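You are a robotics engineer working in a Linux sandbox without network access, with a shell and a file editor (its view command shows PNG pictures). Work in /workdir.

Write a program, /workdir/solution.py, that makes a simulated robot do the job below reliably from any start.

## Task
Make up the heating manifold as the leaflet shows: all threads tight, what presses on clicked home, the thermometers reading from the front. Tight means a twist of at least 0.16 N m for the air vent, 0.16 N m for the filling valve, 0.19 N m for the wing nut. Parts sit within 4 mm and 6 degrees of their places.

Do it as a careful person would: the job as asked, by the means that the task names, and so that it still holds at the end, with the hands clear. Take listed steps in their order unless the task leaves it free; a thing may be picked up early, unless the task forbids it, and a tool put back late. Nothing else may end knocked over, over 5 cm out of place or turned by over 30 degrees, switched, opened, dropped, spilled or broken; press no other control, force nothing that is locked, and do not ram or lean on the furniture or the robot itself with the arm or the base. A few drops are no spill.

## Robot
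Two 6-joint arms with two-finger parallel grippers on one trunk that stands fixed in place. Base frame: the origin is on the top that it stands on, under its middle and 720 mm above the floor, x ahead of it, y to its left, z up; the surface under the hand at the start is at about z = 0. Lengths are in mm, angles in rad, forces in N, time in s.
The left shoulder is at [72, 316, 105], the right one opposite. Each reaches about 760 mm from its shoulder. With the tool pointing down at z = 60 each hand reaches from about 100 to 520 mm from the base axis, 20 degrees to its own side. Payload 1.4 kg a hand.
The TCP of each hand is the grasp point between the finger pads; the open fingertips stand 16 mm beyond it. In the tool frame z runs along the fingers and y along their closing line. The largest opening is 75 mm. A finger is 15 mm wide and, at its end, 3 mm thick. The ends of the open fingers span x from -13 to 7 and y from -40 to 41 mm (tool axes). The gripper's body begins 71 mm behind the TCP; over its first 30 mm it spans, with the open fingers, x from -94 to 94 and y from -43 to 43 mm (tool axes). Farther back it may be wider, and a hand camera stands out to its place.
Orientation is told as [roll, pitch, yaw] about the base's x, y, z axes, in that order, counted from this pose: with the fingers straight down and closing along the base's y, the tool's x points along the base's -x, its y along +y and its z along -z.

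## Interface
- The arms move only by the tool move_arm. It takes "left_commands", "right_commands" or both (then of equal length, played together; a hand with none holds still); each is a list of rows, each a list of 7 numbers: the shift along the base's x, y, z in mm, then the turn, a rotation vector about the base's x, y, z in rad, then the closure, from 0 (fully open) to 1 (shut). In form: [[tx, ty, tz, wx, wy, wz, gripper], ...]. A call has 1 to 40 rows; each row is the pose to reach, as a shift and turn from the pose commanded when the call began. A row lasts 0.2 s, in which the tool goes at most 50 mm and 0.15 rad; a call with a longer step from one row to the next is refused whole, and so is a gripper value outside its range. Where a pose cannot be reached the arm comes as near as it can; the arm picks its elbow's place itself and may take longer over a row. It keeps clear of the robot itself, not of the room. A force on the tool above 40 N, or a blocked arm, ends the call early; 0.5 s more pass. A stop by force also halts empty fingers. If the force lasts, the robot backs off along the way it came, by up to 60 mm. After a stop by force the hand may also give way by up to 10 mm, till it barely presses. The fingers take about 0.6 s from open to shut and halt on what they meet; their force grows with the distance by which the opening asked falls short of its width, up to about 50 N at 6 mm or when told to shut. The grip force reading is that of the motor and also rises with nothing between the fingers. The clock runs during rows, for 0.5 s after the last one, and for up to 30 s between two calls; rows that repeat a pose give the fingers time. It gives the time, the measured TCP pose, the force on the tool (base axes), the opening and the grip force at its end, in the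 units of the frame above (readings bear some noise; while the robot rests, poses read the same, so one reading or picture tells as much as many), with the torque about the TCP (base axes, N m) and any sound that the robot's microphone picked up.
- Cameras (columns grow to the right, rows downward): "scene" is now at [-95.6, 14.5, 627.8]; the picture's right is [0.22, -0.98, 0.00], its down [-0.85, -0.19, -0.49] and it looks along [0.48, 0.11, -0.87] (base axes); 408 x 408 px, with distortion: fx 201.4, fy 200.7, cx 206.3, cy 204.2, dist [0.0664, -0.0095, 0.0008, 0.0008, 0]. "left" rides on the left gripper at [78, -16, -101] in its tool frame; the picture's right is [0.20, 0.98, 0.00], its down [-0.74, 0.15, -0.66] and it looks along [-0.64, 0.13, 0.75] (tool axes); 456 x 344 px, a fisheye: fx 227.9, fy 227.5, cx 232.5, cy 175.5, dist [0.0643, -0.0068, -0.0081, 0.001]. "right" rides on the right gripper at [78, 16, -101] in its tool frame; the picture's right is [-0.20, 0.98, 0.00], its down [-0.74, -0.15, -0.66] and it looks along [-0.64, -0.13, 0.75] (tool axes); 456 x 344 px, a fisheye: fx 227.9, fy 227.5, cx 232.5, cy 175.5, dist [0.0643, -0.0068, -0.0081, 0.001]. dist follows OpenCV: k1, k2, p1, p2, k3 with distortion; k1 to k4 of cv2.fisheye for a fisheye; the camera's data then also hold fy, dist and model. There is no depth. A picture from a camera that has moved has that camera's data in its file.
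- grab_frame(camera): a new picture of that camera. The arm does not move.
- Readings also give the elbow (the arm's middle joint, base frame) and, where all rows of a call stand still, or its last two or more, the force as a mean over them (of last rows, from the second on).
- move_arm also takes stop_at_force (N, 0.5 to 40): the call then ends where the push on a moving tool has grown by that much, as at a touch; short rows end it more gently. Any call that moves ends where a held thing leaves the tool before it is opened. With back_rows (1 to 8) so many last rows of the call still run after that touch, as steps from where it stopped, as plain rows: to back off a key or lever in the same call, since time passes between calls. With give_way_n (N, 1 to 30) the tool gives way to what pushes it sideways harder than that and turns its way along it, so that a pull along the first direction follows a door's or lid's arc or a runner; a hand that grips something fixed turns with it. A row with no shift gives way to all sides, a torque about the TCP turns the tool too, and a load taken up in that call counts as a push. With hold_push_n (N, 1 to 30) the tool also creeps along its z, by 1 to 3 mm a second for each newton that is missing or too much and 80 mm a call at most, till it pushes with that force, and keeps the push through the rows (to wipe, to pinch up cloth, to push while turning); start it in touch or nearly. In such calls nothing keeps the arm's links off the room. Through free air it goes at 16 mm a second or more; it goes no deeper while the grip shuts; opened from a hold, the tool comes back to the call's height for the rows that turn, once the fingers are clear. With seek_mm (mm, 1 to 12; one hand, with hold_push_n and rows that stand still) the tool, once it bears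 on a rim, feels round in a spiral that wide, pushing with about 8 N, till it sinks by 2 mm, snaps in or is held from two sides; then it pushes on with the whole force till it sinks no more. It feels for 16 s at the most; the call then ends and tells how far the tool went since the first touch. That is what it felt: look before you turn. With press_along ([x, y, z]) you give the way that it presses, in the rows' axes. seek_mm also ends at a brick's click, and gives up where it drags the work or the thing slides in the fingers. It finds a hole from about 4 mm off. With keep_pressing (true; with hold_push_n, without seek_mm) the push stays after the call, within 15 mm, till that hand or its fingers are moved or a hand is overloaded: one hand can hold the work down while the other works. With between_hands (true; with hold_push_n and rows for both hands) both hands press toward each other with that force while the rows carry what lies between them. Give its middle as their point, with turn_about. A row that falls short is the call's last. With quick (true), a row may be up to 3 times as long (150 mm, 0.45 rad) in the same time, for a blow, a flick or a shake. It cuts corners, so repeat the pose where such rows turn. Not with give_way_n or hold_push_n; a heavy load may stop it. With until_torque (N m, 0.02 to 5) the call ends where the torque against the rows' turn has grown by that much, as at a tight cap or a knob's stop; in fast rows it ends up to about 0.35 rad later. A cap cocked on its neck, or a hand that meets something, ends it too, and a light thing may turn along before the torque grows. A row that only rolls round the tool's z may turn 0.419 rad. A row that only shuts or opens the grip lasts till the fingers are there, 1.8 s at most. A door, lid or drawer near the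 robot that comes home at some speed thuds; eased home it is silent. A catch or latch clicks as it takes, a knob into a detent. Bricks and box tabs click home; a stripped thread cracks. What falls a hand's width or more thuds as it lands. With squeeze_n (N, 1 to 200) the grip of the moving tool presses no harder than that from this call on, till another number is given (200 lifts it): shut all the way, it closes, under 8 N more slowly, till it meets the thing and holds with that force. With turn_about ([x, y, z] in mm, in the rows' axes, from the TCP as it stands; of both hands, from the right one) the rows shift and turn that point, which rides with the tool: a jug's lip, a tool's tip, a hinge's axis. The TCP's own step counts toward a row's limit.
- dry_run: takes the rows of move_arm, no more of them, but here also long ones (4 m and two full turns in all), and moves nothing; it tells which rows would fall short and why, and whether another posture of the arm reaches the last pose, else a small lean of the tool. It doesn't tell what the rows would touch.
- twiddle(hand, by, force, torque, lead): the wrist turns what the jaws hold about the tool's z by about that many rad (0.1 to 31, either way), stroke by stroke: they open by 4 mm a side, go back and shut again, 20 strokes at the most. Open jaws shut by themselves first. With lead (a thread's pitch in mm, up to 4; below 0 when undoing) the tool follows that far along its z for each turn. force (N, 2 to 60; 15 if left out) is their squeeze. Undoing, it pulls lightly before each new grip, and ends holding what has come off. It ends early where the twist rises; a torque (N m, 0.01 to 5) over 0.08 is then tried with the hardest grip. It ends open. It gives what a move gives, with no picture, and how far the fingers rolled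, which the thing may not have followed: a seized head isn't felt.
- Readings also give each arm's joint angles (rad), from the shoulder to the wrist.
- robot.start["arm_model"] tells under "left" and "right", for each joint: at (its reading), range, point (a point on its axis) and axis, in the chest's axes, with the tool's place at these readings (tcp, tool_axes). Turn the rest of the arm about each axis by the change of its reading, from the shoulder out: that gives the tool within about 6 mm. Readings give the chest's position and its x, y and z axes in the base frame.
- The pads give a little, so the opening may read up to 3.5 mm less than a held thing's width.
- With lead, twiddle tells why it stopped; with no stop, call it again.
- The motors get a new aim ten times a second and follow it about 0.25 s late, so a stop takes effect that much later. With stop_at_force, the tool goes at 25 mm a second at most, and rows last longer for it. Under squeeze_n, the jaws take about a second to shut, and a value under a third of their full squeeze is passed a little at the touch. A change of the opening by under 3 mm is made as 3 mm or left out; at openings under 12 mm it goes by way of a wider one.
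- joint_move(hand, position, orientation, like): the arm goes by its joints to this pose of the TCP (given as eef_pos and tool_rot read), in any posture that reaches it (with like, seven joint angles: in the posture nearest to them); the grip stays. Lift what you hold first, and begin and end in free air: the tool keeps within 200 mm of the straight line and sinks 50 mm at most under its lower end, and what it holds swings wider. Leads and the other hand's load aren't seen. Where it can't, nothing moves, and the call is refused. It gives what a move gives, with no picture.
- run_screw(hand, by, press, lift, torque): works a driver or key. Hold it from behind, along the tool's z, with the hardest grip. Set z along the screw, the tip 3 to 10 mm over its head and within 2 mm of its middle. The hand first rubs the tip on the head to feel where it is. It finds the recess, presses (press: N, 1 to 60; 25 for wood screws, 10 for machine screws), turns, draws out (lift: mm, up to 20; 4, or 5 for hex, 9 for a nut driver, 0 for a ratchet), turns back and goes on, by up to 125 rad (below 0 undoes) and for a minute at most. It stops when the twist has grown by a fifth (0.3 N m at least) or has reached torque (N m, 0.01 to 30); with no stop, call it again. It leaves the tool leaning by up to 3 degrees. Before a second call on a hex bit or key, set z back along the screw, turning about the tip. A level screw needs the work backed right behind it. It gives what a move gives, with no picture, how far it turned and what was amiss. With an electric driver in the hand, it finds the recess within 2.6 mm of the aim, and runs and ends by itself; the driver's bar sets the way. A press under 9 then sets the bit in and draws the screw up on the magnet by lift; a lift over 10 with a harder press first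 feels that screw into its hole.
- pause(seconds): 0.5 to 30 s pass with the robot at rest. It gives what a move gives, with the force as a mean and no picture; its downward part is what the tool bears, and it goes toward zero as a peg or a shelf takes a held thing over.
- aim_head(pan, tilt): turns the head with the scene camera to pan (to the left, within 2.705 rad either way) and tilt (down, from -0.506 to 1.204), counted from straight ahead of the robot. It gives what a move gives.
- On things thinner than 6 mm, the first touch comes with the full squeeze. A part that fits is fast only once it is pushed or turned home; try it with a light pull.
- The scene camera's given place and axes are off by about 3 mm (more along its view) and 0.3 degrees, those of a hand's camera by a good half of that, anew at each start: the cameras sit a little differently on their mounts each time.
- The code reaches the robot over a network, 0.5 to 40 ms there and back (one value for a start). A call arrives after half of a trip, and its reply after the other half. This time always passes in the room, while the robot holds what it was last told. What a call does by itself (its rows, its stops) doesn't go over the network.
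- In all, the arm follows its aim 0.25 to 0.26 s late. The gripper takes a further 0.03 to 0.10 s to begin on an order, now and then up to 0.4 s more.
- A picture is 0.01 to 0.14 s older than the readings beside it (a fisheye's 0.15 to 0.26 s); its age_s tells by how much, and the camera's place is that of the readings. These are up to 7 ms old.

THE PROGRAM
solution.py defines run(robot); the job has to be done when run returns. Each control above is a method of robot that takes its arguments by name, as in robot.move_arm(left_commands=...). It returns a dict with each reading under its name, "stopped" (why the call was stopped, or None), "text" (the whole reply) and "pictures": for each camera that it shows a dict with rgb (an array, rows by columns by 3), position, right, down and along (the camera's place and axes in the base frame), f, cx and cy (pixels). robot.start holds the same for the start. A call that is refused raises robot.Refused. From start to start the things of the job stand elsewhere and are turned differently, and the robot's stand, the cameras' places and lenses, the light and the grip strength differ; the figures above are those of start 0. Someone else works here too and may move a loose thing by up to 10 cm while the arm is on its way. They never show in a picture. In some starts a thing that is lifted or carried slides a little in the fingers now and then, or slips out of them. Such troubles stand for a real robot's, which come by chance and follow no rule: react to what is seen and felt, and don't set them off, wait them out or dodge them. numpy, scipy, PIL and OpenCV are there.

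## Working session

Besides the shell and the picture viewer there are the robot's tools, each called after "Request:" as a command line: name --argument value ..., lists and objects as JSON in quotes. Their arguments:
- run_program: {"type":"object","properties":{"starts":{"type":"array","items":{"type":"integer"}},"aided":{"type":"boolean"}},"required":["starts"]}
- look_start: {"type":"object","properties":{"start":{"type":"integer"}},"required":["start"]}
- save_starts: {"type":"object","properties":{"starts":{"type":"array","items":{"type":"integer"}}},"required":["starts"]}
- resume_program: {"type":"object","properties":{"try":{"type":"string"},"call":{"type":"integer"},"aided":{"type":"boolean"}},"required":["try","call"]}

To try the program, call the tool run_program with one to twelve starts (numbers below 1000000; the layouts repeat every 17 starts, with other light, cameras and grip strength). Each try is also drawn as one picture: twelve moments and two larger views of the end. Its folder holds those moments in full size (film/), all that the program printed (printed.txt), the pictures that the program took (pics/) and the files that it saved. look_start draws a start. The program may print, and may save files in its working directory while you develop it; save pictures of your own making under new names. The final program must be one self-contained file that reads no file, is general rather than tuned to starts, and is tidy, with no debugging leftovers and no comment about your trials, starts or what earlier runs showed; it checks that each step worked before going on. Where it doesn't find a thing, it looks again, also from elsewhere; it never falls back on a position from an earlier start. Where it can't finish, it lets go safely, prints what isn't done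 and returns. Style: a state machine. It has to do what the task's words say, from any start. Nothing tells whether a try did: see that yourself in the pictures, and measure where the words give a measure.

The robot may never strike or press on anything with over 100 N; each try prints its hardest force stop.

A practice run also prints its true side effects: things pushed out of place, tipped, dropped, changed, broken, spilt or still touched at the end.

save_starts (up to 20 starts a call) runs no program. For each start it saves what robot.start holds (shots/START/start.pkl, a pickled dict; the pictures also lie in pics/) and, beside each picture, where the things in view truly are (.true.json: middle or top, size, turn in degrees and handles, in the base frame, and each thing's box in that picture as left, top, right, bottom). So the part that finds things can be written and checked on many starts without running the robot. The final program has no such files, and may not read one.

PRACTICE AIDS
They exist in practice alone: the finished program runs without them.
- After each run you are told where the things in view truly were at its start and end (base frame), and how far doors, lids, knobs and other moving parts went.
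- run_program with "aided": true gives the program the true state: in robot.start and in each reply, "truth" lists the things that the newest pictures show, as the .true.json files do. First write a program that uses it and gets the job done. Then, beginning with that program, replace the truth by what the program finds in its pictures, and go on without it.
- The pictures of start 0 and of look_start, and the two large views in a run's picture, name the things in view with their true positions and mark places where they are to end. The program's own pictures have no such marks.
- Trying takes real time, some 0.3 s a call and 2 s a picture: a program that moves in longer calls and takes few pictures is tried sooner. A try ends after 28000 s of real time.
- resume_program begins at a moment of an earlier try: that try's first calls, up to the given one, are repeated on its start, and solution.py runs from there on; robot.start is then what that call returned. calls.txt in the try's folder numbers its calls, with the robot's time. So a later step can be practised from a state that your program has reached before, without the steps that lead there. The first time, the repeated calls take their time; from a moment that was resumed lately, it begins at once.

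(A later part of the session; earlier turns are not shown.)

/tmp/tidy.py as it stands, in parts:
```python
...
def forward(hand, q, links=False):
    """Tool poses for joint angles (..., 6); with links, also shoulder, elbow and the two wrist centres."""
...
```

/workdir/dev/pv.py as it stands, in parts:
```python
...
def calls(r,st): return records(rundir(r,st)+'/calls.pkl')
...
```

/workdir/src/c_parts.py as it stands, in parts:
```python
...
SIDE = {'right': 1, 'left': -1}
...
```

```bash
cd /workdir/dev && cat > t124.py <<'E'
from pv import *
for r,sts in ((20,(52,53,54,56,57,60,61,62,63,64,65,66)),(21,(53,56,57,60,62,65))):
  for st in sts:
    out=[]
    for hand in SIDE:
        Q=np.array([np.delete(c[3][hand+'_joint angles'],2) for c in calls(r,st) if c[1]!='dry_run' and hand+'_joint angles' in c[3]])
        T,cen=forward(hand,Q,True);w=cen[:,2:].reshape(-1,3);k=w[:,0].argmin();j=np.abs(w[:,1]).argmax();e=cen[:,1];i=e[:,0].argmin()
        out.append('%s minx %s maxy %s elbow %s'%(hand[0],w[k].round(),w[j].round(),e[i].round()))
    print(r,st,' | '.join(out))
E
python3 t124.py; grep -l "leant\|rubbed\|touched" ../runs/0[12]*/log.txt; grep -h "leant" ../runs/0[12]*/log.txt | cut -c1-160
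```

```text
20 52 r minx [  55. -464.  239.] maxy [ 207. -626.  310.] elbow [ -41. -334.  337.] | l minx [ 88. 224. 265.] maxy [427. 598. 288.] elbow [  2. 460. 288.]
20 53 r minx [  91. -226.  243.] maxy [ 397. -693.  272.] elbow [ -49. -237.  325.] | l minx [ 97. 358. 284.] maxy [273. 739. 261.] elbow [-62. 344. 322.]
20 54 r minx [  86. -250.  256.] maxy [ 384. -604.  288.] elbow [ -31. -474.  257.] | l minx [ 74. 273. 250.] maxy [358. 574. 264.] elbow [-42. 494. 216.]
20 56 r minx [  92. -187.  277.] maxy [ 303. -705.  244.] elbow [ -16. -332.  348.] | l minx [ 42. 114. 267.] maxy [334. 694. 289.] elbow [-26. 213. 327.]
20 57 r minx [ 109. -428.  355.] maxy [ 223. -669.  274.] elbow [ -45. -334.  335.] | l minx [ 46. 126. 179.] maxy [357. 575. 260.] elbow [-61. 375. 313.]
20 60 r minx [  24. -122.  280.] maxy [ 411. -651.  283.] elbow [ -46. -335.  334.] | l minx [ 64. 123. 272.] maxy [408. 651. 280.] elbow [-97. 406. 266.]
20 61 r minx [ 117. -539.  371.] maxy [ 296. -594.  203.] elbow [ -16. -271.  349.] | l minx [  67. -116.  269.] maxy [117. 543. 295.] elbow [-50. 349. 329.]
20 62 r minx [  24. -462.  162.] maxy [ 411. -648.  283.] elbow [ -44. -263.  334.] | l minx [ 56. 153. 165.] maxy [483. 523. 274.] elbow [-103.  359.  285.]
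20 63 r minx [  82. -563.  407.] maxy [ 213. -673.  304.] elbow [ -38. -278.  340.] | l minx [ 34. 108. 246.] maxy [133. 663. 324.] elbow [-45. 335. 334.]
20 64 r minx [ -13. -112.  218.] maxy [ 381. -577.  227.] elbow [ -92. -209.  280.] | l minx [  67. -115.  270.] maxy [187. 593. 239.] elbow [-46. 336. 334.]
20 65 r minx [ 111. -429.  354.] maxy [ 410. -649.  282.] elbow [ -48. -244.  328.] | l minx [-21. 136. 194.] maxy [189. 729. 288.] elbow [-23. 271. 346.]
20 66 r minx [ -22. -626.  203.] maxy [ 306. -695.  223.] elbow [ -19. -270.  348.] | l minx [114. 463. 354.] maxy [118. 541. 296.] elbow [ 29. 301. 364.]
21 53 r minx [ 87. -28. 306.] maxy [ 219. -608.  297.] elbow [ -40. -334.  337.] | l minx [-80. 111. 210.] maxy [336. 609. 190.] elbow [-53. 231. 321.]
21 56 r minx [ 148. -588.  295.] maxy [ 161. -629.  234.] elbow [ -19. -266.  347.] | l minx [110.  59. 274.] maxy [336. 689. 286.] elbow [  8. 367. 348.]
21 57 r minx [ -86. -457.  143.] maxy [ 411. -649.  281.] elbow [ -32. -298.  344.] | l minx [-19. 135. 215.] maxy [384. 585. 285.] elbow [-29. 381. 329.]
21 60 r minx [ -21. -553.  220.] maxy [ 223. -669.  277.] elbow [ -40. -334.  337.] | l minx [150. 442. 533.] maxy [181. 626. 386.] elbow [-11. 264. 350.]
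21 62 r minx [ 107. -516.  312.] maxy [ 164. -716.  209.] elbow [ -48. -335.  333.] | l minx [  64. -115.  269.] maxy [431. 582. 299.] elbow [-122.  340.  270.]
21 65 r minx [  89. -527.  367.] maxy [ 181. -627.  385.] elbow [ -39. -304.  341.] | l minx [ 50. -81. 238.] maxy [412. 648. 283.] elbow [-47. 334. 334.]
../runs/014_start6/log.txt
../runs/019_start38/log.txt
../runs/021_start57/log.txt
 531 278     ! move_arm the left forearm leant on something, up to 5 N
 532 279     ! move_arm the left forearm leant on something, up to 6 N
 534 280     ! move_arm the left forearm leant on something, up to 5 N
2154 1347     ! move_arm the right forearm leant on something, up to 16 N
2158 1348     ! move_arm the right forearm leant on something, up to 25 N
2160 1349     ! move_arm the right forearm leant on something, up to 25 N
1055 1033     ! move_arm the right forearm leant on something, up to 13 N / stopped in row 10 (right hand): the arm was blocked (forearm on something outside); 
1056 1034     ! joint_move the right forearm leant on something, up to 5 N
```

View /workdir/runs/021_start57/film.png

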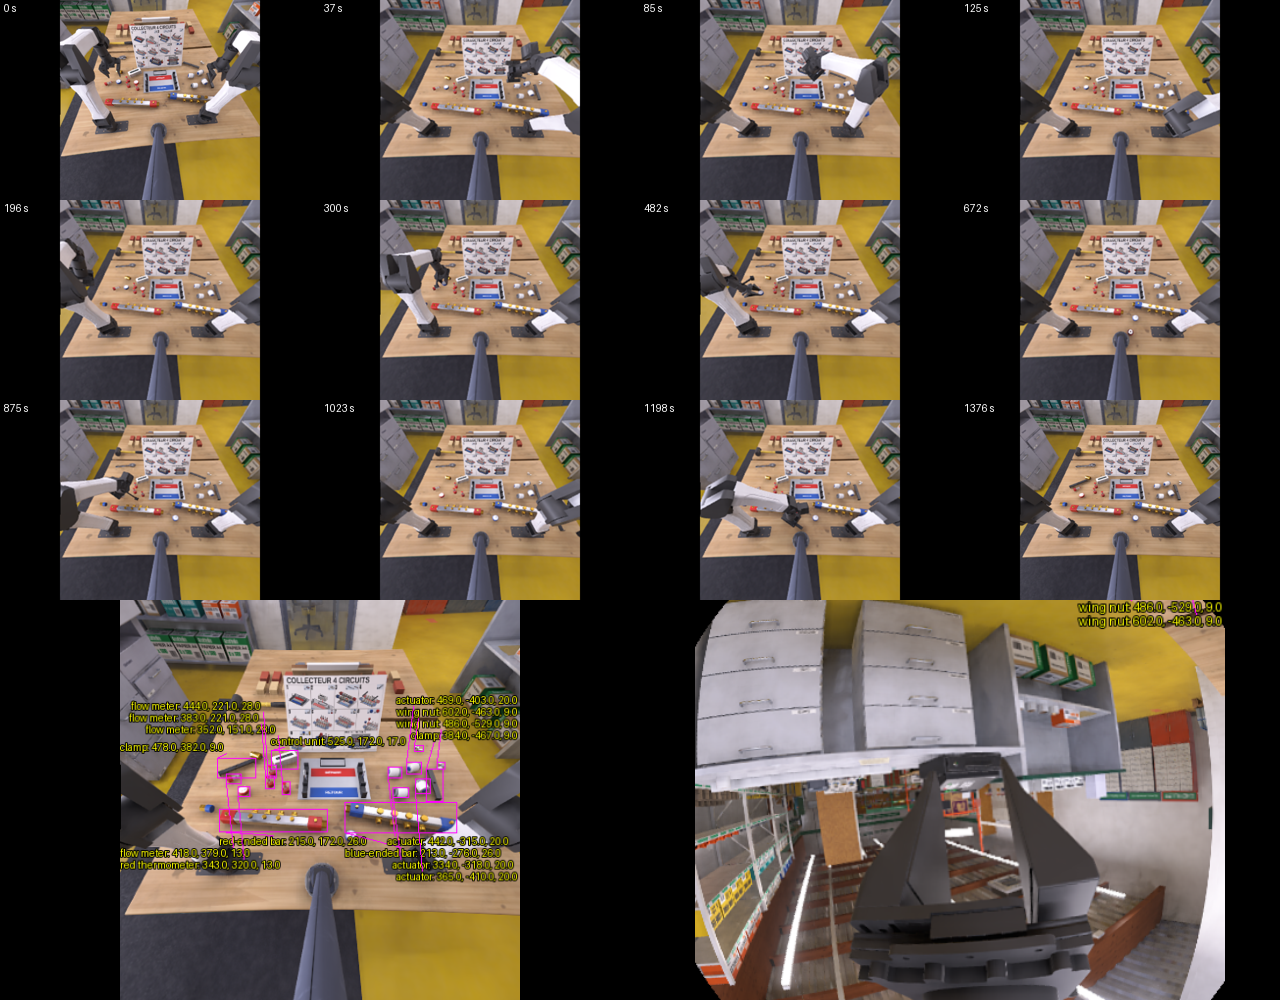

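```bash
cd /workdir && ls src dev bak && wc -l src/*.py && cat dev/mk.sh && cat dev/ed.py
```

```text
bak:
src_0050
src_1
src_1900
src_2
src_2035
src_2050
src_3
src_r019
src_r020

dev:
aimchk.py
base.py
c1.py
c2.py
c3.py
c4.py
c5.py
c6.py
cl.py
cls.py
crops.py
drop.py
e120.py
e121.py
e122.py
e123.py
e124.py
ed.py
ev.py
exhead.py
expl1.py
expl2.py
expl3.py
expl4.py
fake.py
flex.py
jq.py
k1.py
lag.py
land.py
land2.py
lg.sh
lint.py
logger.py
m1.py
mk.sh
models.py
mon.sh
nuts.py
p1.py
p2.py
pv.py
replay.py
rf.py
rs.py
sh.py
sk.py
st.sh
sv.py
t1.py
t10.py
t100.py
t101.py
t102.py
t103.py
t104.py
t105.py
t106.py
t107.py
t108.py
t109.py
t11.py
t110.py
t111.py
t112.py
t12.py
t120.py
t121.py
t122.py
t123.py
t124.py
t13.py
t14.py
t15.py
t16.py
t17.py
t18.py
t19.py
t2.py
t20.py
t21.py
t22.py
t23.py
t24.py
t25.py
t26.py
t27.py
t28.py
t29.py
t3.py
t30.py
t31.py
t32.py
t33.py
t4.py
t40.py
t41.py
t42.py
t43.py
t44.py
t45.py
t46.py
t47.py
t48.py
t49.py
t5.py
t50.py
t51.py
t52.py
t6.py
t60.py
t61.py
t62.py
t63.py
t64.py
t65.py
t66.py
t66b.py
t67.py
t68.py
t69.py
t69b.py
t7.py
t70.py
t71.py
t72.py
t73.py
t74.py
t75.py
t76.py
t77.py
t8.py
t80.py
t81.py
t82.py
t83.py
t84.py
t9.py
t90.py
t91.py
t92.py
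tidy.py
tk.py
vw.py
x_a.py
x_b.py
x_joint.py
x_skip.py
x_survey.py
zoom.py

src:
a_geom.py
b_shape.py
c_parts.py
d_vision.py
e_kin.py
f_arm.py
g_room.py
h_plan.py
i_bench.py
j_hands.py
k_join.py
l_job.py
   112 src/a_geom.py
   136 src/b_shape.py
   293 src/c_parts.py
   245 src/d_vision.py
    68 src/e_kin.py
   416 src/f_arm.py
   330 src/g_room.py
   315 src/h_plan.py
   249 src/i_bench.py
   223 src/j_hands.py
   300 src/k_join.py
   207 src/l_job.py
  2894 total
#!/bin/bash
# usage: mk.sh [extra dev files appended]
cd /workdir; cat src/*.py "$@" > solution.py
def sub(f,a,b,n=1):
    f=f if '/' in f else next(p for p in __import__('glob').glob('/workdir/src/*.py') if p.split('/')[-1].startswith(f))
    s=open(f).read(); assert s.count(a)>=1,(f,a); assert n!=1 or s.count(a)==1,('twice',f,a); open(f,'w').write(s.replace(a,b))
def between(f,a,b,new):
    """replace from the start of a up to (not including) b"""
    f=f if '/' in f else next(p for p in __import__('glob').glob('/workdir/src/*.py') if p.split('/')[-1].startswith(f))
    s=open(f).read(); i=s.index(a); j=s.index(b,i+1) if b else len(s); open(f,'w').write(s[:i]+new+s[j:])
```

```bash
cd /workdir && cat src/g_room.py src/h_plan.py
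```

```text
# ------------------------------------------------------------------------- what is known of the bench

HEAD_POST = np.array([(0.0, 0.0, 0.0), (-96.0, 14.0, 628.0)])
PARKED = np.array([-1.0, -0.15, 1.25, 1.1, pi / 2, 0.0])


class Body:
    """A thing on the bench. A part has a kind, and a place once it sits on the manifold.

    picture and fit tell how it was first seen, failures lists the hands and tool poses that didn't get hold of it,
    stays are the poses in which it has been set down, and surprises counts how often it lay otherwise than thought.
    upset says that it was lost and found again, so that it may have fallen over.
    """

    def __init__(self, shape, T, kind=None, merit=0.0):
        self.shape, self.pose, self.kind, self.merit = shape, T, kind, merit
        self.place = self.picture = self.fit = None
        self.views, self.failures, self.stays, self.surprises, self.upset = [], [], [], 0, False

    @property
    def middle(self):
        return apply(self.pose, self.kind.middle)

    @property
    def rest(self):
        return min(self.kind.rests, key=lambda rest: abs(math.acos(rest[2, 2]) - angle_between(self.pose[:3, 2], EZ)))

    def overlaps(self, other):
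        points = apply(inverse(self.pose) @ other.pose, other.kind.skin[0])
        return (self.shape.distance(points, 5.0) < 3).mean() > 0.22 or length(self.middle - other.middle) < 18

    def settled(self, eye, floor=0.0):
        """Its pose, levelled and slid along the line of sight from eye till it rests at the height floor."""
        axis = 0 if self.rest is self.kind.rests[0] else 2
        rest, ray = shift(z=floor) @ self.rest, self.middle - eye
        middle = apply(rest, self.kind.middle)
        yaw = heading(self.pose[:3, axis]) - heading(rest[:3, axis])
        return shift(*(eye + ray * (middle[2] - eye[2]) / ray[2])) @ spin(EZ, yaw) @ shift(*-middle) @ rest


class Place:
    """Where a part of this kind goes, in this step of the leaflet: on the plate, or on the bar that has the place base.

    turn is the way round that the part is put, seen its seat as last seen, in the frame of an arm's readings, and
    sight the level direction in which the camera then looked at it. turned is how far the part has been screwed on.
    """

    def __init__(self, step, name, base, x, y, z, label=None):
        self.step, self.kind, self.base, self.local, self.label = step, KINDS[name], base, shift(x, y, z), label or name
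        self.part, self.turn, self.seen, self.sight = None, np.eye(4), None, EX
        self.fast, self.done, self.tries, self.turned = False, False, 0, 0.0

    @property
    def threaded(self):
        return self.part is not None and self.turned > 2

    def pose(self, plate):
        if self.base is None:
            return plate.pose @ self.local
        return (self.base.part.pose if self.base.done else self.base.pose(plate)) @ self.local


def leaflet_places():
    """The places of all parts, in the leaflet's order."""
    red, blue = Place(3, 'red bar', None, BAR_X, 0, BAR_Z), Place(3, 'blue bar', None, -BAR_X, 0, BAR_Z)
    places = [Place(2, 'control unit', None, UNIT_X, 0, PLATE_TOP), red, blue]
    for step, name, z in ((4, 'clamp', CLAMP_Z), (5, 'wing nut', CLAMP_Z + CLAMP_TOP)):
        places += [Place(step, name, None, 0, -side * STUD_Y, z, f'{hand} {name}') for hand, side in SIDE.items()]
    for step, name, bar in ((6, 'flow meter', red), (7, 'actuator', blue)):
        places += [Place(step, name, bar, 0, y, BAR_TOP, f'{name} {k + 1}') for k, y in enumerate(CIRCUITS)]
    ends = ((8, 'red thermometer', red, 1), (8, 'blue thermometer', blue, 1), (9, 'filling valve', blue, -1), (9, 'air vent', red, -1))
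    return places + [Place(step, name, bar, 0, side * END_Y, BLOCK_TOP) for step, name, bar, side in ends]


def in_camera(picture, bodies):
    return [(body.shape, inverse(picture.pose) @ body.pose) for body in bodies]


def segment_distance(p, a, b):
    t = np.clip(((p - a) * (b - a)).sum(-1) / ((b - a) ** 2).sum(-1), 0, 1)
    return np.linalg.norm(p - a - t[..., None] * (b - a), axis=-1)


class Sweep:
    """A picture made ready for searching: a grid of rays, and which of them none of the bodies accounts for.

    Without bodies it only serves to measure.
    """

    def __init__(self, picture, bodies):
        self.picture, self.pitch = picture, 3 if picture.fisheye else 1
        self.uv = np.stack(np.meshgrid(*[np.arange(0, n, self.pitch) for n in picture.size]), -1)
        self.open = picture.inside(self.uv)
        if bodies is not None:
            self.rays = picture.rays(self.uv.reshape(-1, 2))
            self.hide(picture.hand + in_camera(picture, bodies))

    def hide(self, bodies):
        index = np.nonzero(self.open.ravel())[0]
        self.open.ravel()[index[first_hit(bodies, self.rays[index])[1] >= 0]] = False

    def shows(self, uv):
        x, y = (np.clip(np.rint(uv[..., k] / self.pitch).astype(int), 0, self.open.shape[1 - k] - 1) for k in (0, 1))
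        return self.open[y, x]

    def spots(self, colour, height, wanted, pitch):
        """Places on the bench where a point at this height would show in this colour."""
        picture = self.picture
        rays = self.rays[(self.open & (picture.suit(self.uv, colour) > 0.45)).ravel()] @ picture.pose[:3, :3].T
        rays = rays[rays[:, 2] < -0.35]
        p = picture.pose[:3, 3] + rays * (height - picture.pose[2, 3]) / rays[:, 2:]
        return np.unique(np.rint(p[wanted(p)] * (1, 1, 0) / pitch), axis=0) * pitch

    def scores(self, skin, T, spots):
        """For a shape at T above each spot: the area that shows in the right colours, and its share of all."""
        picture, (point, normal, colour, area) = self.picture, skin
        point, normal, camera = apply(T, point), normal @ T[:3, :3].T, inverse(picture.pose)
        facing = unit(picture.pose[:3, 3] - spots) @ normal.T
        centre = apply(camera, spots).astype(np.float32)[:, None]
        uv, rim = (picture.pixels(centre + (p @ camera[:3, :3].T).astype(np.float32)) for p in (point, point + 5 * normal))
        front = np.maximum(facing, 0) * (colour != ANY)
        right = (front * self.shows(uv) * (2 * picture.suit(uv, colour) - 1)).sum(1)
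        spill = ((np.abs(facing) < 0.3) * self.shows(rim) * picture.suit(rim, colour)).sum(1)
        return (right - 0.5 * spill) * area, right / (front.sum(1) + 1e-6)

    def guesses(self, skin, rest, key, colour, yaws, wanted, pitch=5.0, count=6, apart=20.0):
        """The likeliest poses of a shape that rests in this way, by colour alone; two headings for each place."""
        key = apply(rest, key)
        spots = self.spots(colour, key[2], wanted, pitch)
        if not len(spots):
            return []
        turns = [spin(EZ, yaw) @ shift(-key[0], -key[1]) @ rest for yaw in yaws]
        if len(spots) > 60 and len(turns) > 1:
            rough = [column[::4] for column in skin[:3]] + [skin[3]]
            best = np.max([self.scores(rough, T, spots)[0] for T in turns], 0)
            spots = spots[np.argsort(-best)[:max(60, 25 * count)]]
        score, share = np.array([self.scores(skin, T, spots) for T in turns]).transpose(1, 0, 2)
        found = []
        for _ in range(count):
            turn, spot = np.unravel_index(np.argmax(score), score.shape)
            if score[turn, spot] <= 0:
                break
            near = np.linalg.norm(spots - spots[spot], axis=1) < apart
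            other = np.where(np.outer(np.abs(wrap(yaws - yaws[turn])) > 1, near), score, -np.inf)
            pairs = [(turn, spot), np.unravel_index(np.argmax(other), score.shape)]
            pairs = pairs[:1 + (other.max() > 0.5 * score[turn, spot])]
            found += [shift(*spots[s]) @ turns[t] for t, s in pairs if share[t, s] > 0.12]
            score[:, near] = -np.inf
        return found

    def parts(self, kind, wanted, bodies, count=6, floor=0.0, pitch=5.0):
        """Parts of this kind that the picture may show, the most convincing first."""
        picture, found = self.picture, []
        others = picture.hand + in_camera(picture, bodies)
        for rest, (key, colour) in itertools.product(kind.rests, kind.keys):
            span = pi if len(kind.turns) == 2 else 2 * pi
            yaws = np.arange(0, span, min(pi / 12, 12 / kind.size.max()))
            yaws = yaws[:1] if kind.round and rest is kind.rests[0] else yaws
            for T in self.guesses(kind.skin, shift(z=floor) @ rest, key, colour, yaws, wanted, pitch, count):
                part = self.measure(kind, T, others, spans=(7, 4, 2.5, 2) if picture.fisheye else (3, 2, 1.5))
                if part.merit > 0.12:
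                    found.append(part)
        return sorted(found, key=lambda part: -part.merit)

    def measure(self, kind, T, others, spans):
        """The part fitted to the picture from the resting pose T on, with a merit from 0 to 1."""
        picture = self.picture
        roll = 0.2 if abs(T[2, 2]) < 0.5 else 0.01
        along = unit(np.cross(np.cross(EZ, T[:3, 2]), EZ)) if roll > 0.1 else EX
        axes = picture.pose[:3, :3].T @ np.array([along, np.cross(EZ, along), EZ]).T
        T = inverse(picture.pose) @ T
        prior = information([12, 12, 2.0, roll, 0.06 if len(kind.rests) > 2 else 0.015, 0.3], axes, T[:3, :3] @ kind.middle)
        fit = fit_edges(picture, kind.shape, T, prior, others, spans=spans)
        T = kind.levelled(picture.pose @ fit.pose)
        spot = T[None, :3, 3] * (1, 1, 0)
        share = self.scores(kind.skin, shift(*-spot[0]) @ T, spot)[1][0]
        for patch in kind.patches:
            share *= 0.15 + 0.85 * ramp(self.scores(patch, shift(*-spot[0]) @ T, spot)[1][0], -0.7, -0.1)
        if CHROME in kind.shape.colour:
            share *= (ramp(share, 0.1, 0.55) * ramp(fit.bare, 0.2, 0.7) * min(1.0, fit.count / 36)) ** 2
        part = Body(kind.shape, T, kind, fit.support ** 2 * math.sqrt(max(share, 0)) * min(1.0, fit.count / 18))
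        part.picture, part.fit = picture, fit
        return part


def colour_share(picture, kind, T, others):
    """How well what shows of a part at T (camera axes) suits its colours, and how much of it shows."""
    point, normal, colour, _ = kind.skin
    p = apply(T, point)
    front, uv = np.maximum(-(unit(p) * (normal @ T[:3, :3].T)).sum(1), 0) * (colour != ANY), picture.pixels(p)
    shown = front * picture.inside(uv) * (first_hit([(kind.shape, T)] + others, unit(p))[0] > np.linalg.norm(p, axis=1) - 1.5)
    return shown @ picture.suit(uv, colour) / (shown.sum() + 1e-6), shown.sum() / front.sum()


def dial_heading(picture, T):
    """The pose of a thermometer, turned so that its x axis points to the top of the dial, and how clear that is."""
    r, a = np.meshgrid(np.arange(2, 16.1, 0.5), np.radians(np.arange(360)), indexing='ij')
    x, y = r * np.cos(a), r * np.sin(a)
    p = apply(inverse(picture.pose) @ T, np.stack([x, y, 0 * x + DIAL_TOP], -1))
    seen = first_hit(picture.hand, unit(p.reshape(-1, 3)))[0].reshape(r.shape) > np.linalg.norm(p, axis=-1)
    uv = picture.pixels(p)
    light = picture.colour_at(uv).min(-1)
    ink = np.clip(1 - light / np.median(light, 1, keepdims=True), 0, 0.5) * seen
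    ticks = (r > 12.5) * (np.abs(wrap(a)) < 2.3) * np.exp(-(r * wrap(a, pi / 6)) ** 2)
    text = np.exp(-((x + 9) / 3.3) ** 4 - (y / 4.8) ** 4)
    needle = (r < 10.5) * np.exp(-(r * wrap(a - 1.49)) ** 2)
    marks = (2 * ticks + 0.5 * text + needle) * np.sqrt(r)
    marks, ink = (v - v.mean(1, keepdims=True) for v in (marks, ink * np.sqrt(r)))
    match = np.fft.irfft((np.fft.rfft(ink) * np.fft.rfft(marks).conj()).sum(0)) / (length(ink) * length(marks) + 1e-9)
    return T @ spin(EZ, np.radians(np.argmax(match))), float(match.max()) * (picture.inside(uv).mean() > 0.97)


class Room:
    """The plate, the leaflet, the parts and the two arms, and how much room they leave.

    phantoms are parts that were thought to be seen but were not there on a closer look.
    """

    def __init__(self, arms):
        self.arms, self.parts, self.phantoms = arms, [], []
        self.plate = self.leaflet = None

    def bodies(self, without=None):
        carried = [arm.load for arm in self.arms]
        return [body for body in [self.plate, self.leaflet] + self.parts
                if body is not None and body is not without and body not in carried]

    def gap(self, points, without=None, reach=45.0, bench=True):
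        """Distance of points from the bench and what stands on it."""
        gap = np.minimum(points[:, 2], reach) if bench else np.full(len(points), reach)
        for body in self.bodies(without):
            radius = length(body.shape.high - body.shape.low) / 2 + reach
            centre = apply(body.pose, (body.shape.high + body.shape.low) / 2)
            near = np.nonzero(((points - centre) ** 2).sum(1) < radius ** 2)[0]
            if len(near):
                gap[near] = np.minimum(gap[near], body.shape.distance(apply(inverse(body.pose), points[near]), reach))
        return gap

    def robot_gap(self, arm, points, centres):
        """Distance of points (n, m, 3) from the head's post, the arm's own base and upper arm, and the other arm."""
        shoulder, elbow = centres[:, None, 0], centres[:, None, 1]
        limbs = [(*HEAD_POST, 48), (shoulder, elbow, 32), (shoulder, shoulder + EZ, 54)]
        for other in self.arms:
            limbs.append((arm_base(other.hand) * (1, 1, 0), arm_base(other.hand) * (1, 1, 0.75), 60 if other is arm else 50))
            if other is not arm:
                T, chain = other.tool(PARKED, links=True)
                chain = [*chain, T[:3, 3]]
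                limbs += [(a, b, r) for a, b, r in zip(chain, chain[1:], (70, 55, 45, 125))]
        return np.min([segment_distance(points, a, b) - r for a, b, r in limbs], 0)

    def clearance(self, arm, q, opening, without=None, load=None, tips=0.0, most=19.0):
        """For each posture in q, the least gap between the arm, with its load (points, tool axes), and all else.

        tips is allowed in addition between the fingers and the bench top; gaps over most are not told apart.
        """
        if not len(q):
            return np.zeros(0)
        T, centres = arm.tool(q, links=True)
        balls = hand_balls(arm.hand, round(opening))
        if load is not None:
            balls = np.vstack([balls, np.c_[load, np.zeros(len(load))]])
        points, radius = apply(T, balls[:, :3]), balls[:, 3]
        own = (self.robot_gap(arm, points, centres) - radius).min(1)
        if self.plate is not None:
            studs = apply(inverse(T) @ self.plate.pose, STUD_TIPS).reshape(-1, 3)
            gap = hand_shape(round(opening)).distance(studs, 65.0) - 4 - 5 * ramp(-studs[:, 2], 25, 45)
            own = np.minimum(own, gap.reshape(len(q), -1).min(1))
        t = np.array([0.3, 0.6, 1.0])[:, None]
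        links = np.concatenate([centres[:, 1:2] + t * (centres[:, 2:3] - centres[:, 1:2]), centres[:, 3:]], 1)
        own = np.minimum(own, (segment_distance(links, *HEAD_POST) - 85).min(1))
< truncated lines 273-400 >
...t wound back."""
    cost = posture_cost(arm, T) + 1.5 * ramp(-arm.joints(T)[..., 2], -0.95, -0.5) ** 2
    if kind.joint != 'lay':
        wrist = TOOL * T[..., :2, 2] + (kind.joint == 'press') * TOOL_OFFSET * T[..., :2, 0]
        cost = cost + (np.linalg.norm(wrist, axis=-1) / 55) ** 4
    if kind.joint == 'screw':
        cost = cost + 0.4 * (SIDE[arm.hand] * arm.joints(T)[..., 5] - LOWEST[5])
    return cost


class Planner:
    """Chooses grasps, places to set a part down on the way, and paths."""

    def __init__(self, room):
        self.room, self.barred = room, []
        self.random = np.random.default_rng(1)
        self.views = self.random.uniform([-1.5, -0.6, 0.6, 0.0, 0.8, -1.9], [1.7, 1.1, 2.3, 1.45, 2.34, 1.9], (24000, 6))

    def route(self, arm, goal, opening, beyond=()):
        """A clear path to the posture goal, or None. The robot's guard has to pass it, and the postures beyond it."""
        start, load = arm.q, load_points(arm)
        ends = self.room.clearance(arm, np.array([start, goal]), opening, load=load)
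        if ends[1] < 0 or leeway(goal) < 0.02:
            return None
        swing = np.array([550, 550, 450, 300, 250, 130]) + (0 if load is None else np.abs(load).max())
        marks = np.array([0 * CAMERA, CAMERA])

        def clear(a, b, most, slope):
            """Near either end the gap may be small; it has to grow with the level distance from there."""
            q = np.linspace(a, b, int(np.abs(b - a) @ swing / 22) + 3)
            spots = apply(arm.tool(np.r_[[start, goal], q]), marks)[..., :2]
            away = np.linalg.norm(spots[2:, None] - spots[:2], axis=3).max(2)
            need = np.minimum((np.minimum(ends, 3 + most / 4) - 2 + slope * away).min(1), most)
            return all((self.room.clearance(arm, q[k::4], opening, load=load, most=most + 1) > need[k::4]).all()
                       for k in (2, 0, 1, 3))

        def lifted(q, height, upright):
            return column(arm, arm.tool(q), [height])[0] if upright else arm.raised(q, [height])[0]

        def trials(count):
            yield []
            for level, upright in itertools.product((110, 150, 200, 260), (False, True)):
                up = [lifted(q, max(20.0, level - arm.tool(q)[2, 3]), upright) for q in (start, goal)]
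                yield from ([up[1]], [up[0]], up)
            for k in range(count):
                up = [lifted(q, self.random.uniform(20, 160), k % 2) for q in (start, goal)]
                via = (up[0] + up[1]) / 2 + self.random.normal(0, 1, 6) * (0.35, 0.2, 0.3, 0.3, 0.3, 0.5)
                yield [up[0], via, up[1]]

        refusals = 0
        for most, slope, count in ((30, 0.3, 8), (16, 0.2, 40), (8, 0.06, 40)):
            for vias in trials(count):
                path = [start, *(np.clip(q, LOWEST + 0.05, HIGHEST - 0.05) for q in vias), goal]
                if all(clear(a, b, most, slope) for a, b in zip(path, path[1:])):
                    if arm.would_pass(path[1:] + list(beyond)):
                        return path[1:]
                    refusals += 1
                    if refusals > 6:
                        return None
        return None

    def room_cost(self, arm, T, opening, part, width, present):
        """How tight it is for the hand to come down to T, close to this width on the part and go up again.

        It is infinite where the hand would touch anything; present says whether the part is in the open fingers' way.
        """
        q = arm.raised(arm.joints(T), (0, 15, 30, HOVER))
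        if any(other is arm and np.abs(posture - q[0]).max() < 0.2 for other, posture in self.barred):
            return np.inf
        gap = self.room.clearance(arm, q, opening, None if present else part, tips=6.0).min()
        if gap < 1 or leeway(q).min() < 0.02 or self.room.clearance(arm, q[:2], width, part, tips=6.0).min() < 0.5:
            return np.inf
        return 3 * ramp(-gap, -7, -1) ** 2 + 12 * (present and self.guarded(arm, q[0], opening))

    def guarded(self, arm, q, opening):
        """Whether the hand is so near to the robot itself in this posture that its guard would object."""
        (T, centres), balls = arm.tool(q[None], links=True), hand_balls(arm.hand, round(opening))
        gap = (self.room.robot_gap(arm, apply(T, balls[:, :3]), centres) - balls[:, 3]).min()
        return gap < 55 and not arm.would_reach(arm.raised(q, [-4])[0], opening)

    def best_tool(self, arm, tools, cost, part, width, spares, present=False, most=10):
        """Of these tool poses, each with a cost so far, the one that is best with the room it finds.

        Gives its whole cost, its number and the best opening; that is width and one of the spares, the first if it can.
        """
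        best = np.inf, None, None
        for k in np.argsort(cost)[:most]:
            for rank, opening in enumerate(np.minimum(width + np.array(spares), OPEN)):
                if cost[k] + 0.4 * rank < best[0]:
                    total = cost[k] + 0.4 * rank + self.room_cost(arm, tools[k], opening, part, width, present)
                    best = (total, k, opening) if total < best[0] else best
        return best

    def placing(self, arm, part, targets, grip, width, final, most=24):
        """Of the poses in which the part may be set down with this grasp, the number of the best and its cost."""
        tools = targets @ grip
        cost = mount_cost(arm, part.kind, tools) if final else posture_cost(arm, tools) + 8 * tools[:, 2, 1] ** 2
        cost, k, _ = self.best_tool(arm, tools, cost, part, width, [12], most=most)
        return k, cost

    def margins(self, part, poses):
        """How much room there is to spare around the part in each of these poses on the bench."""
        room = self.room
        hull = apply(poses, part.kind.hull[:16 + int(part.kind.size.max() / 7)])
        gaps = [room.gap(hull.reshape(-1, 3), part, 50.0, bench=False).reshape(hull.shape[:2]), room.from_bars(hull) - 30,
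                BENCH_HALF - np.abs(hull[..., 1] - room.plate.pose[1, 3]), hull[..., 0] - 20]
        gaps += [np.linalg.norm(hull[..., :2] - foot[:2], axis=2) - 105 for foot in (*map(arm_base, SIDE), 0 * EX)]
        return np.min(gaps, (0, 2), initial=50)

    def stations(self, part, rests):
        """Free places on the bench for the part in each of these ways to rest, with a cost for each."""
        kind, room, bulky = part.kind, self.room, part.kind.size.max() > 300
        spots = np.array([(x, y, 0.0) for x in range(130, 531, 25) for y in range(-550, 551, 25)])
        reach = np.min([np.linalg.norm(spots[:, :2] - arm_base(hand)[:2], axis=1) for hand in SIDE], 0)
        gap = np.minimum(room.gap(spots + 20 * EZ, part, 110.0, bench=False), room.from_bars(spots) - 25)
        gap -= kind.size[:2].min() / 2
        keep = (reach > (150 if bulky else 190)) & (reach < 440) & (gap > (7 if bulky else 22)) & room.on_bench(spots)
        spots, poses, costs = spots[keep][np.argsort(-gap[keep])], [], []
        for rest in rests:
            chosen = []
            for yaw in [0] if kind.alike and rest is kind.rests[0] else np.arange(0, 2 * pi, pi / (12 if bulky else 6)):
                T = np.array([shift(*spot) @ spin(EZ, yaw) @ rest for spot in spots]).reshape(-1, 4, 4)
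                gap, first = self.margins(part, T), len(chosen)
                for k in np.argsort(-gap, kind='stable'):
                    if gap[k] > 7 and all(length((T[k] - other)[:2, 3]) > 45 for other, _ in chosen[first:]):
                        chosen.append((T[k], 1.5 * ramp(-gap[k], -50, -14) ** 2 + 3 * ramp(-gap[k], -14, -7)))
            poses.append(np.array([T for T, _ in chosen]).reshape(-1, 4, 4))
            costs += [cost + length((T - part.pose)[:2, 3]) / 600
                      + 3.0 * sum(length((T - stay)[:3, 2:] * (40, 1)) < 30 for stay in part.stays) for T, cost in chosen]
        return poses, np.array(costs)

    def visit_costs(self, kind, poses, families=slice(None)):
        """For each arm, pose (all resting alike) and family of grasps: the cost, were nothing in the way."""
        costs = np.full((len(self.room.arms), len(poses), kind.family.max() + 1), np.inf, np.float32)
        base = bench_cost(kind, poses[0])
        usable = np.nonzero((base < np.inf) & np.isin(kind.family, np.arange(costs.shape[2])[families]))[0]
        for a, arm in enumerate(self.room.arms):
            for some in batches(usable, 1 + 20000 // len(poses)):
                cost = posture_cost(arm, poses[:, None] @ kind.grasps[some]) + base[some]
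                for k, family in enumerate(kind.family[some]):
                    costs[a, :, family] = np.minimum(costs[a, :, family], cost[:, k])
        return costs

    @staticmethod
    def cheapest_way(kind, poses, visits, tolls, mounts, least):
        """The cost and the steps (arm, place, family) from place 0 to the goal (place -1), with least to two stops.

        A part may be stood up leaning a little, that is with the tool placed as for a steeper family.
        """
        steeper = [np.arange(len(kind.steeper))]
        for _ in kind.leaning_costs[1:]:
            steeper.append(kind.steeper[steeper[-1]])
        steeper, lying = np.array(steeper), poses[:, 2, 2] < 0.7
        extra = np.where(np.outer(lying, kind.leaning_costs), np.inf, kind.leaning_costs)
        drops, onward, values = visits, [mounts], []
        for families, cost in zip(steeper[1:], np.float32(extra.T[1:])):
            drops = np.minimum(drops, visits[..., families] + cost[:, None])
        for _ in range(2):
            values.append(np.float32((visits + onward[-1][:, None]).min((0, 2)) + tolls))
            onward.append((drops + values[-1][:, None]).min(1))
        totals = [(visits[:, 0] + cost).min() if stops >= least else np.inf for stops, cost in enumerate(onward)]
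        steps, place = [], 0
        for stops in range(int(np.argmin(totals)), -1, -1):
            a, family = np.unravel_index(np.argmin(visits[:, place] + onward[stops]), mounts.shape)
            steps.append((a, place, family))
            place = int(np.argmin(drops[a, :, family] + values[stops - 1])) if stops else -1
            lean = np.argmin(visits[a, place, steeper[:, family]] + extra[place]) if stops else 0
            steps.append((a, place, steeper[lean, family]))
        return min(totals), steps

    def plan(self, part, goal, least=0):
        """The next move that takes a part toward its goal with at least so many stops, or that tips a fallen one; or None."""
        kind = part.kind
        if kind is kind.proper:
            return self.first_move(part, goal @ kind.turns, least)
        (poses,), costs = self.stations(part, [kind.outcome])
        poses = poses[np.argsort(costs)[:max(40, len(costs) // 2)], None]
        for tip in kind.tips * (len(poses) > 0):
            goals = (poses @ tip @ kind.turns).reshape(-1, 4, 4)
            move = self.first_move(part, goals, 0)
            if move is not None:
                move.stops = goals if move.stops is None else move.stops
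                return move
        return None

    def first_move(self, part, goals, least):
        """The first move on the part's cheapest way to one of the goals, or None.

        The way is first sought as if nothing stood about; then the room at each of its steps is checked.
        The longer the search goes on, the more it favours the steps that it has checked.
        """
        kind, arms = part.kind, self.room.arms
        poses, tolls, loose = part.pose[None], np.array([np.inf]), kind.loose[kind.first]
        mounts = np.full((len(arms), len(loose)), np.inf, np.float32)
        mounts[:, ~loose] = [mount_cost(arm, kind, goals[:, None] @ kind.grasps[kind.first[~loose]]).min(0) for arm in arms]
        visits, checked, widened = self.visit_costs(kind, poses), {}, False
        for attempt in range(700):
            doubt = np.full(visits.shape, 0.25 + attempt / 100, np.float32)
            for step in checked:
                if step[1] >= 0:
                    doubt[step] = 0
            total, steps = self.cheapest_way(kind, poses, visits + doubt, tolls, mounts, least)
            if total > REGRASP_COST + 2 and not widened:
                stations, costs = self.stations(part, kind.rests)
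                start = np.where(loose, visits[:, 0].min(0), 0)
                useful = start <= min(np.sort(start[loose])[:60].max(initial=0), 99)
                visits = np.concatenate([visits] + [self.visit_costs(kind, T, useful) for T in stations if len(T)], 1)
                poses, tolls, widened = np.concatenate([poses] + stations), np.r_[tolls, costs + REGRASP_COST], True
                continue
            if total == np.inf:
                break
            unchecked = [step for step in steps if step not in checked]
            if not unchecked:
                (a, _, _), (_, place, family) = steps[:2]
                number, opening = checked[steps[0]]
                tools = poses[place] @ kind.grasps[kind.family == family]
                return Move(arms[a], part, number, opening, None if place < 0 else tools @ inverse(kind.grasps[number]), total)
            a, place, family = step = unchecked[0]
            members, width = np.nonzero(kind.family == family)[0], kind.widths[kind.first[family]]
            if place < 0:
                checked[step], mounts[a, family] = self.placing(arms[a], part, goals, kind.grasps[members[0]], width,
                                                                kind is kind.proper)
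                continue
            tools = poses[place] @ kind.grasps[members]
            cost = posture_cost(arms[a], tools) + bench_cost(kind, poses[place], members)
            if place == 0:
                cost = cost + view_cost(tools) + failure_cost(part, arms[a], tools)
            part.pose = poses[place]
            visits[a, place, family], k, opening = self.best_tool(arms[a], tools, cost, part, width, [22, 14], True)
            part.pose = poses[0]
            checked[step] = None if k is None else (members[k], opening)
        return None

    def viewpoints(self, arm, picture, points):
        """Postures in free air, and for each how well its camera would see each of the points (0 to 1)."""
        T = arm.tool(self.views)
        camera = T @ arm.mount
        keep = (T[:, 2, 3] > 135) & (T[:, 2, 2] < -0.55) & (camera[:, 2, 3] > 190) & (camera[:, 2, 3] < 330)
        sweep, sight = Sweep(picture, []), []
        sweep.open = cv2.erode(sweep.open.astype(np.uint8), np.ones((11, 11), np.uint8), borderValue=0) > 0
        for some in batches(camera[keep], 200):
            p = apply(inverse(some), points).astype(np.float32)
            distance = np.linalg.norm(p, axis=2)
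            steep = (some[:, 2, 3, None] - points[:, 2]) / distance
            sight.append(np.float32(sweep.shows(picture.pixels(p)) * ramp(-distance, -440, -310) * ramp(steep, 0.45, 0.65)))
        return self.views[keep], np.concatenate(sight)
```

```bash
cd /workdir && sed -n 255,330p src/g_room.py && sed -n 1,62p src/h_plan.py
```

```text
        tips is allowed in addition between the fingers and the bench top; gaps over most are not told apart.
        """
        if not len(q):
            return np.zeros(0)
        T, centres = arm.tool(q, links=True)
        balls = hand_balls(arm.hand, round(opening))
        if load is not None:
            balls = np.vstack([balls, np.c_[load, np.zeros(len(load))]])
        points, radius = apply(T, balls[:, :3]), balls[:, 3]
        own = (self.robot_gap(arm, points, centres) - radius).min(1)
        if self.plate is not None:
            studs = apply(inverse(T) @ self.plate.pose, STUD_TIPS).reshape(-1, 3)
            gap = hand_shape(round(opening)).distance(studs, 65.0) - 4 - 5 * ramp(-studs[:, 2], 25, 45)
            own = np.minimum(own, gap.reshape(len(q), -1).min(1))
        t = np.array([0.3, 0.6, 1.0])[:, None]
        links = np.concatenate([centres[:, 1:2] + t * (centres[:, 2:3] - centres[:, 1:2]), centres[:, 3:]], 1)
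        own = np.minimum(own, (segment_distance(links, *HEAD_POST) - 85).min(1))
        points, radius = np.concatenate([points, links], 1), np.r_[radius, np.full(4, 36.0)]
        gap = self.gap(points.reshape(-1, 3), without, most + 36).reshape(len(q), -1)
        gap = np.where((gap == points[..., 2]) & (radius == 0), gap + tips, gap)
        return np.minimum(own, (gap - radius).min(1))

    def on_bench(self, p):
        """Which points lie where a loose part could be, within the arms' reach and before the leaflet."""
        flat = p[:, :2]
        reach = np.min([np.linalg.norm(flat - arm_base(hand)[:2], axis=1) for hand in SIDE], 0)
        ok = (reach < 730) & (reach > 60) & (flat[:, 0] > 40) & (np.abs(flat[:, 1]) < 720)
        if self.leaflet is not None:
            local = apply(inverse(self.leaflet.pose), p)
            ok &= (local[:, 0] < 0) | (np.abs(local[:, 1]) > 211)
        return ok & (np.linalg.norm(flat, axis=1) > 60)

    def from_bars(self, p):
        """How far points lie outside the patch of bench that the two bars cover in the end."""
        local = apply(inverse(self.plate.pose), p)[..., :2] - (0, 9)
        return np.linalg.norm(np.maximum(np.abs(local) - (76, 191), 0), axis=-1)

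    def floor(self, p):
        return PLATE_TOP * (self.plate.shape.distance(apply(inverse(self.plate.pose), p * (1, 1, 0))[None])[0] < 0.5)

    def afloat(self, part):
        """How far a part seems to float over, or sink into, what it rests on."""
        return abs(part.middle[2] - apply(part.rest, part.kind.middle)[2] - self.floor(part.middle))

    def loose(self, kind=None):
        return [part for part in self.parts if part.place is None and kind in (None, part.kind.proper)]

    def mounted(self):
        return [part for part in self.bodies() if part.place is not None]

    def doubted(self, part):
        return any(other.kind is part.kind and length(other.middle - part.middle) < 30 for other in self.phantoms)

    def add(self, found):
        """Takes in newly seen parts; of two that claim the same room, the more convincing one stays.

        Little credit goes to what may be a piece of an arm's foot, or of a steel tool at the back of the bench.
        """
        for part in found:
            at_foot = part.kind.weight < 1 and min(length((part.middle - arm_base(hand))[:2]) for hand in SIDE) < 98
            part.merit *= 0.4 if at_foot or self.doubted(part) else 1
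            part.merit *= 1 if part.kind.round else 1 - 0.7 * ramp(part.middle[0], 698, 715)
            rivals = [other for other in self.parts if other.overlaps(part) or part.overlaps(other)]
            twin = next((other for other in rivals if other.kind is part.kind and other.rest is part.rest), part)
            part.views = twin.views
            if part.merit > 0.6 and part.kind.size.max() < 120 and all(view is not part.picture for view, _ in part.views):
                part.views.append((part.picture, apply(part.fit.pose, part.kind.middle)))
            if all(other.place is None and other.merit < part.merit for other in rivals):
                self.parts = [other for other in self.parts if other not in rivals] + [part]

    def keep_best(self):
        """Forgets unconvincing parts of each kind of which too many were seen."""
        ranked = sorted(self.parts, key=lambda part: (part.place is None, -part.merit))
        self.parts = [part for kind in KINDS.values() for rank, part in enumerate(p for p in ranked if p.kind in kind.forms)
                      if rank < kind.count or part.merit > 0.4]


# ------------------------------------------------------------------------------------------- planning

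HOVER = 45.0
REGRASP_COST = 4.0
BENCH_HALF = 530.0


class Move:
    """One pick and place: the arm, the part, the number of the grasp and the opening before it.

    stops are the poses in which the part may be set down on the bench; they are None if it goes to its place.
    """

    def __init__(self, arm, part, number, opening, stops, cost):
        self.arm, self.part, self.number, self.opening, self.stops, self.cost = arm, part, number, opening, stops, cost


def load_points(arm):
    return None if arm.load is None else apply(arm.held, arm.load.kind.hull)


def column(arm, T, heights):
    """The postures with the tool at these heights above T."""
    return arm.near_joints(np.array([shift(z=h) @ T for h in heights]))


def posture_cost(arm, T):
    """How awkward it is to work with the tool at T; infinite where the arm can't."""
    q = arm.joints(T)
    room = leeway(q)
    return np.where(room > 0.04, 1.5 * ramp(-room, -0.2, -0.04) ** 2 + ramp(-q[..., 2], -0.85, -0.4) ** 2
                    + 2 * (1 + T[..., 2, 2]), np.inf)


def bench_cost(kind, T, numbers=slice(None)):
    """For grasps of a part that rests at T: how near the hand comes to the bench, and how lopsided it holds.

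    A nut that lies on its barrel may have rolled onto one wing; only upright fingers then meet both wings.
    """
    tools, widths, loose = T @ kind.grasps[numbers], kind.widths[numbers], kind.loose[numbers]
    cost = np.full(len(tools), np.inf)
    suited = np.where(loose, abs(T[2, 2] - kind.rests[-1][2, 2]) < 0.5, np.abs(tools[:, 2, 1]) < (0.55 if kind.round else 0.2))
    index = np.nonzero(suited & (tools[:, 2, 2] < -0.4))[0]
    for width in np.unique(widths[index]):
        some = index[widths[index] == width]
        balls = hand_balls('right', round(min(width + 16, OPEN)))
        height = apply(tools[some], balls[:, :3])[..., 2] - balls[:, 3]
        tips, body = height[:, balls[:, 2] > -12].min(1), height[:, balls[:, 2] <= -12].min(1)
        fits = (tips > (0.5 if kind.round else -1.5)) & (body > 2.5)
        cost[some] = np.where(fits, 2 * ramp(-body, -14, -2.5) ** 2 + ramp(-tips, -3, 0), np.inf)
    rolls = not kind.round and abs(T[2, 2]) < 0.2
    cost += np.where(loose, 4 + 3 * rolls + np.maximum(widths - kind.widths[0], 0) / 25, 6 * rolls * ramp(tools[:, 2, 2], -0.92, -0.72))
    return cost + 8 * tools[:, 2, 1] ** 2


def view_cost(T):
    """How poorly the camera tells where a part lies between the fingers, when it looks along the bench."""
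    return 2 * ramp(-T[..., 2, :3] @ unit(CAMERA * (1, 0, 1)), -0.55, -0.2) ** 2
```

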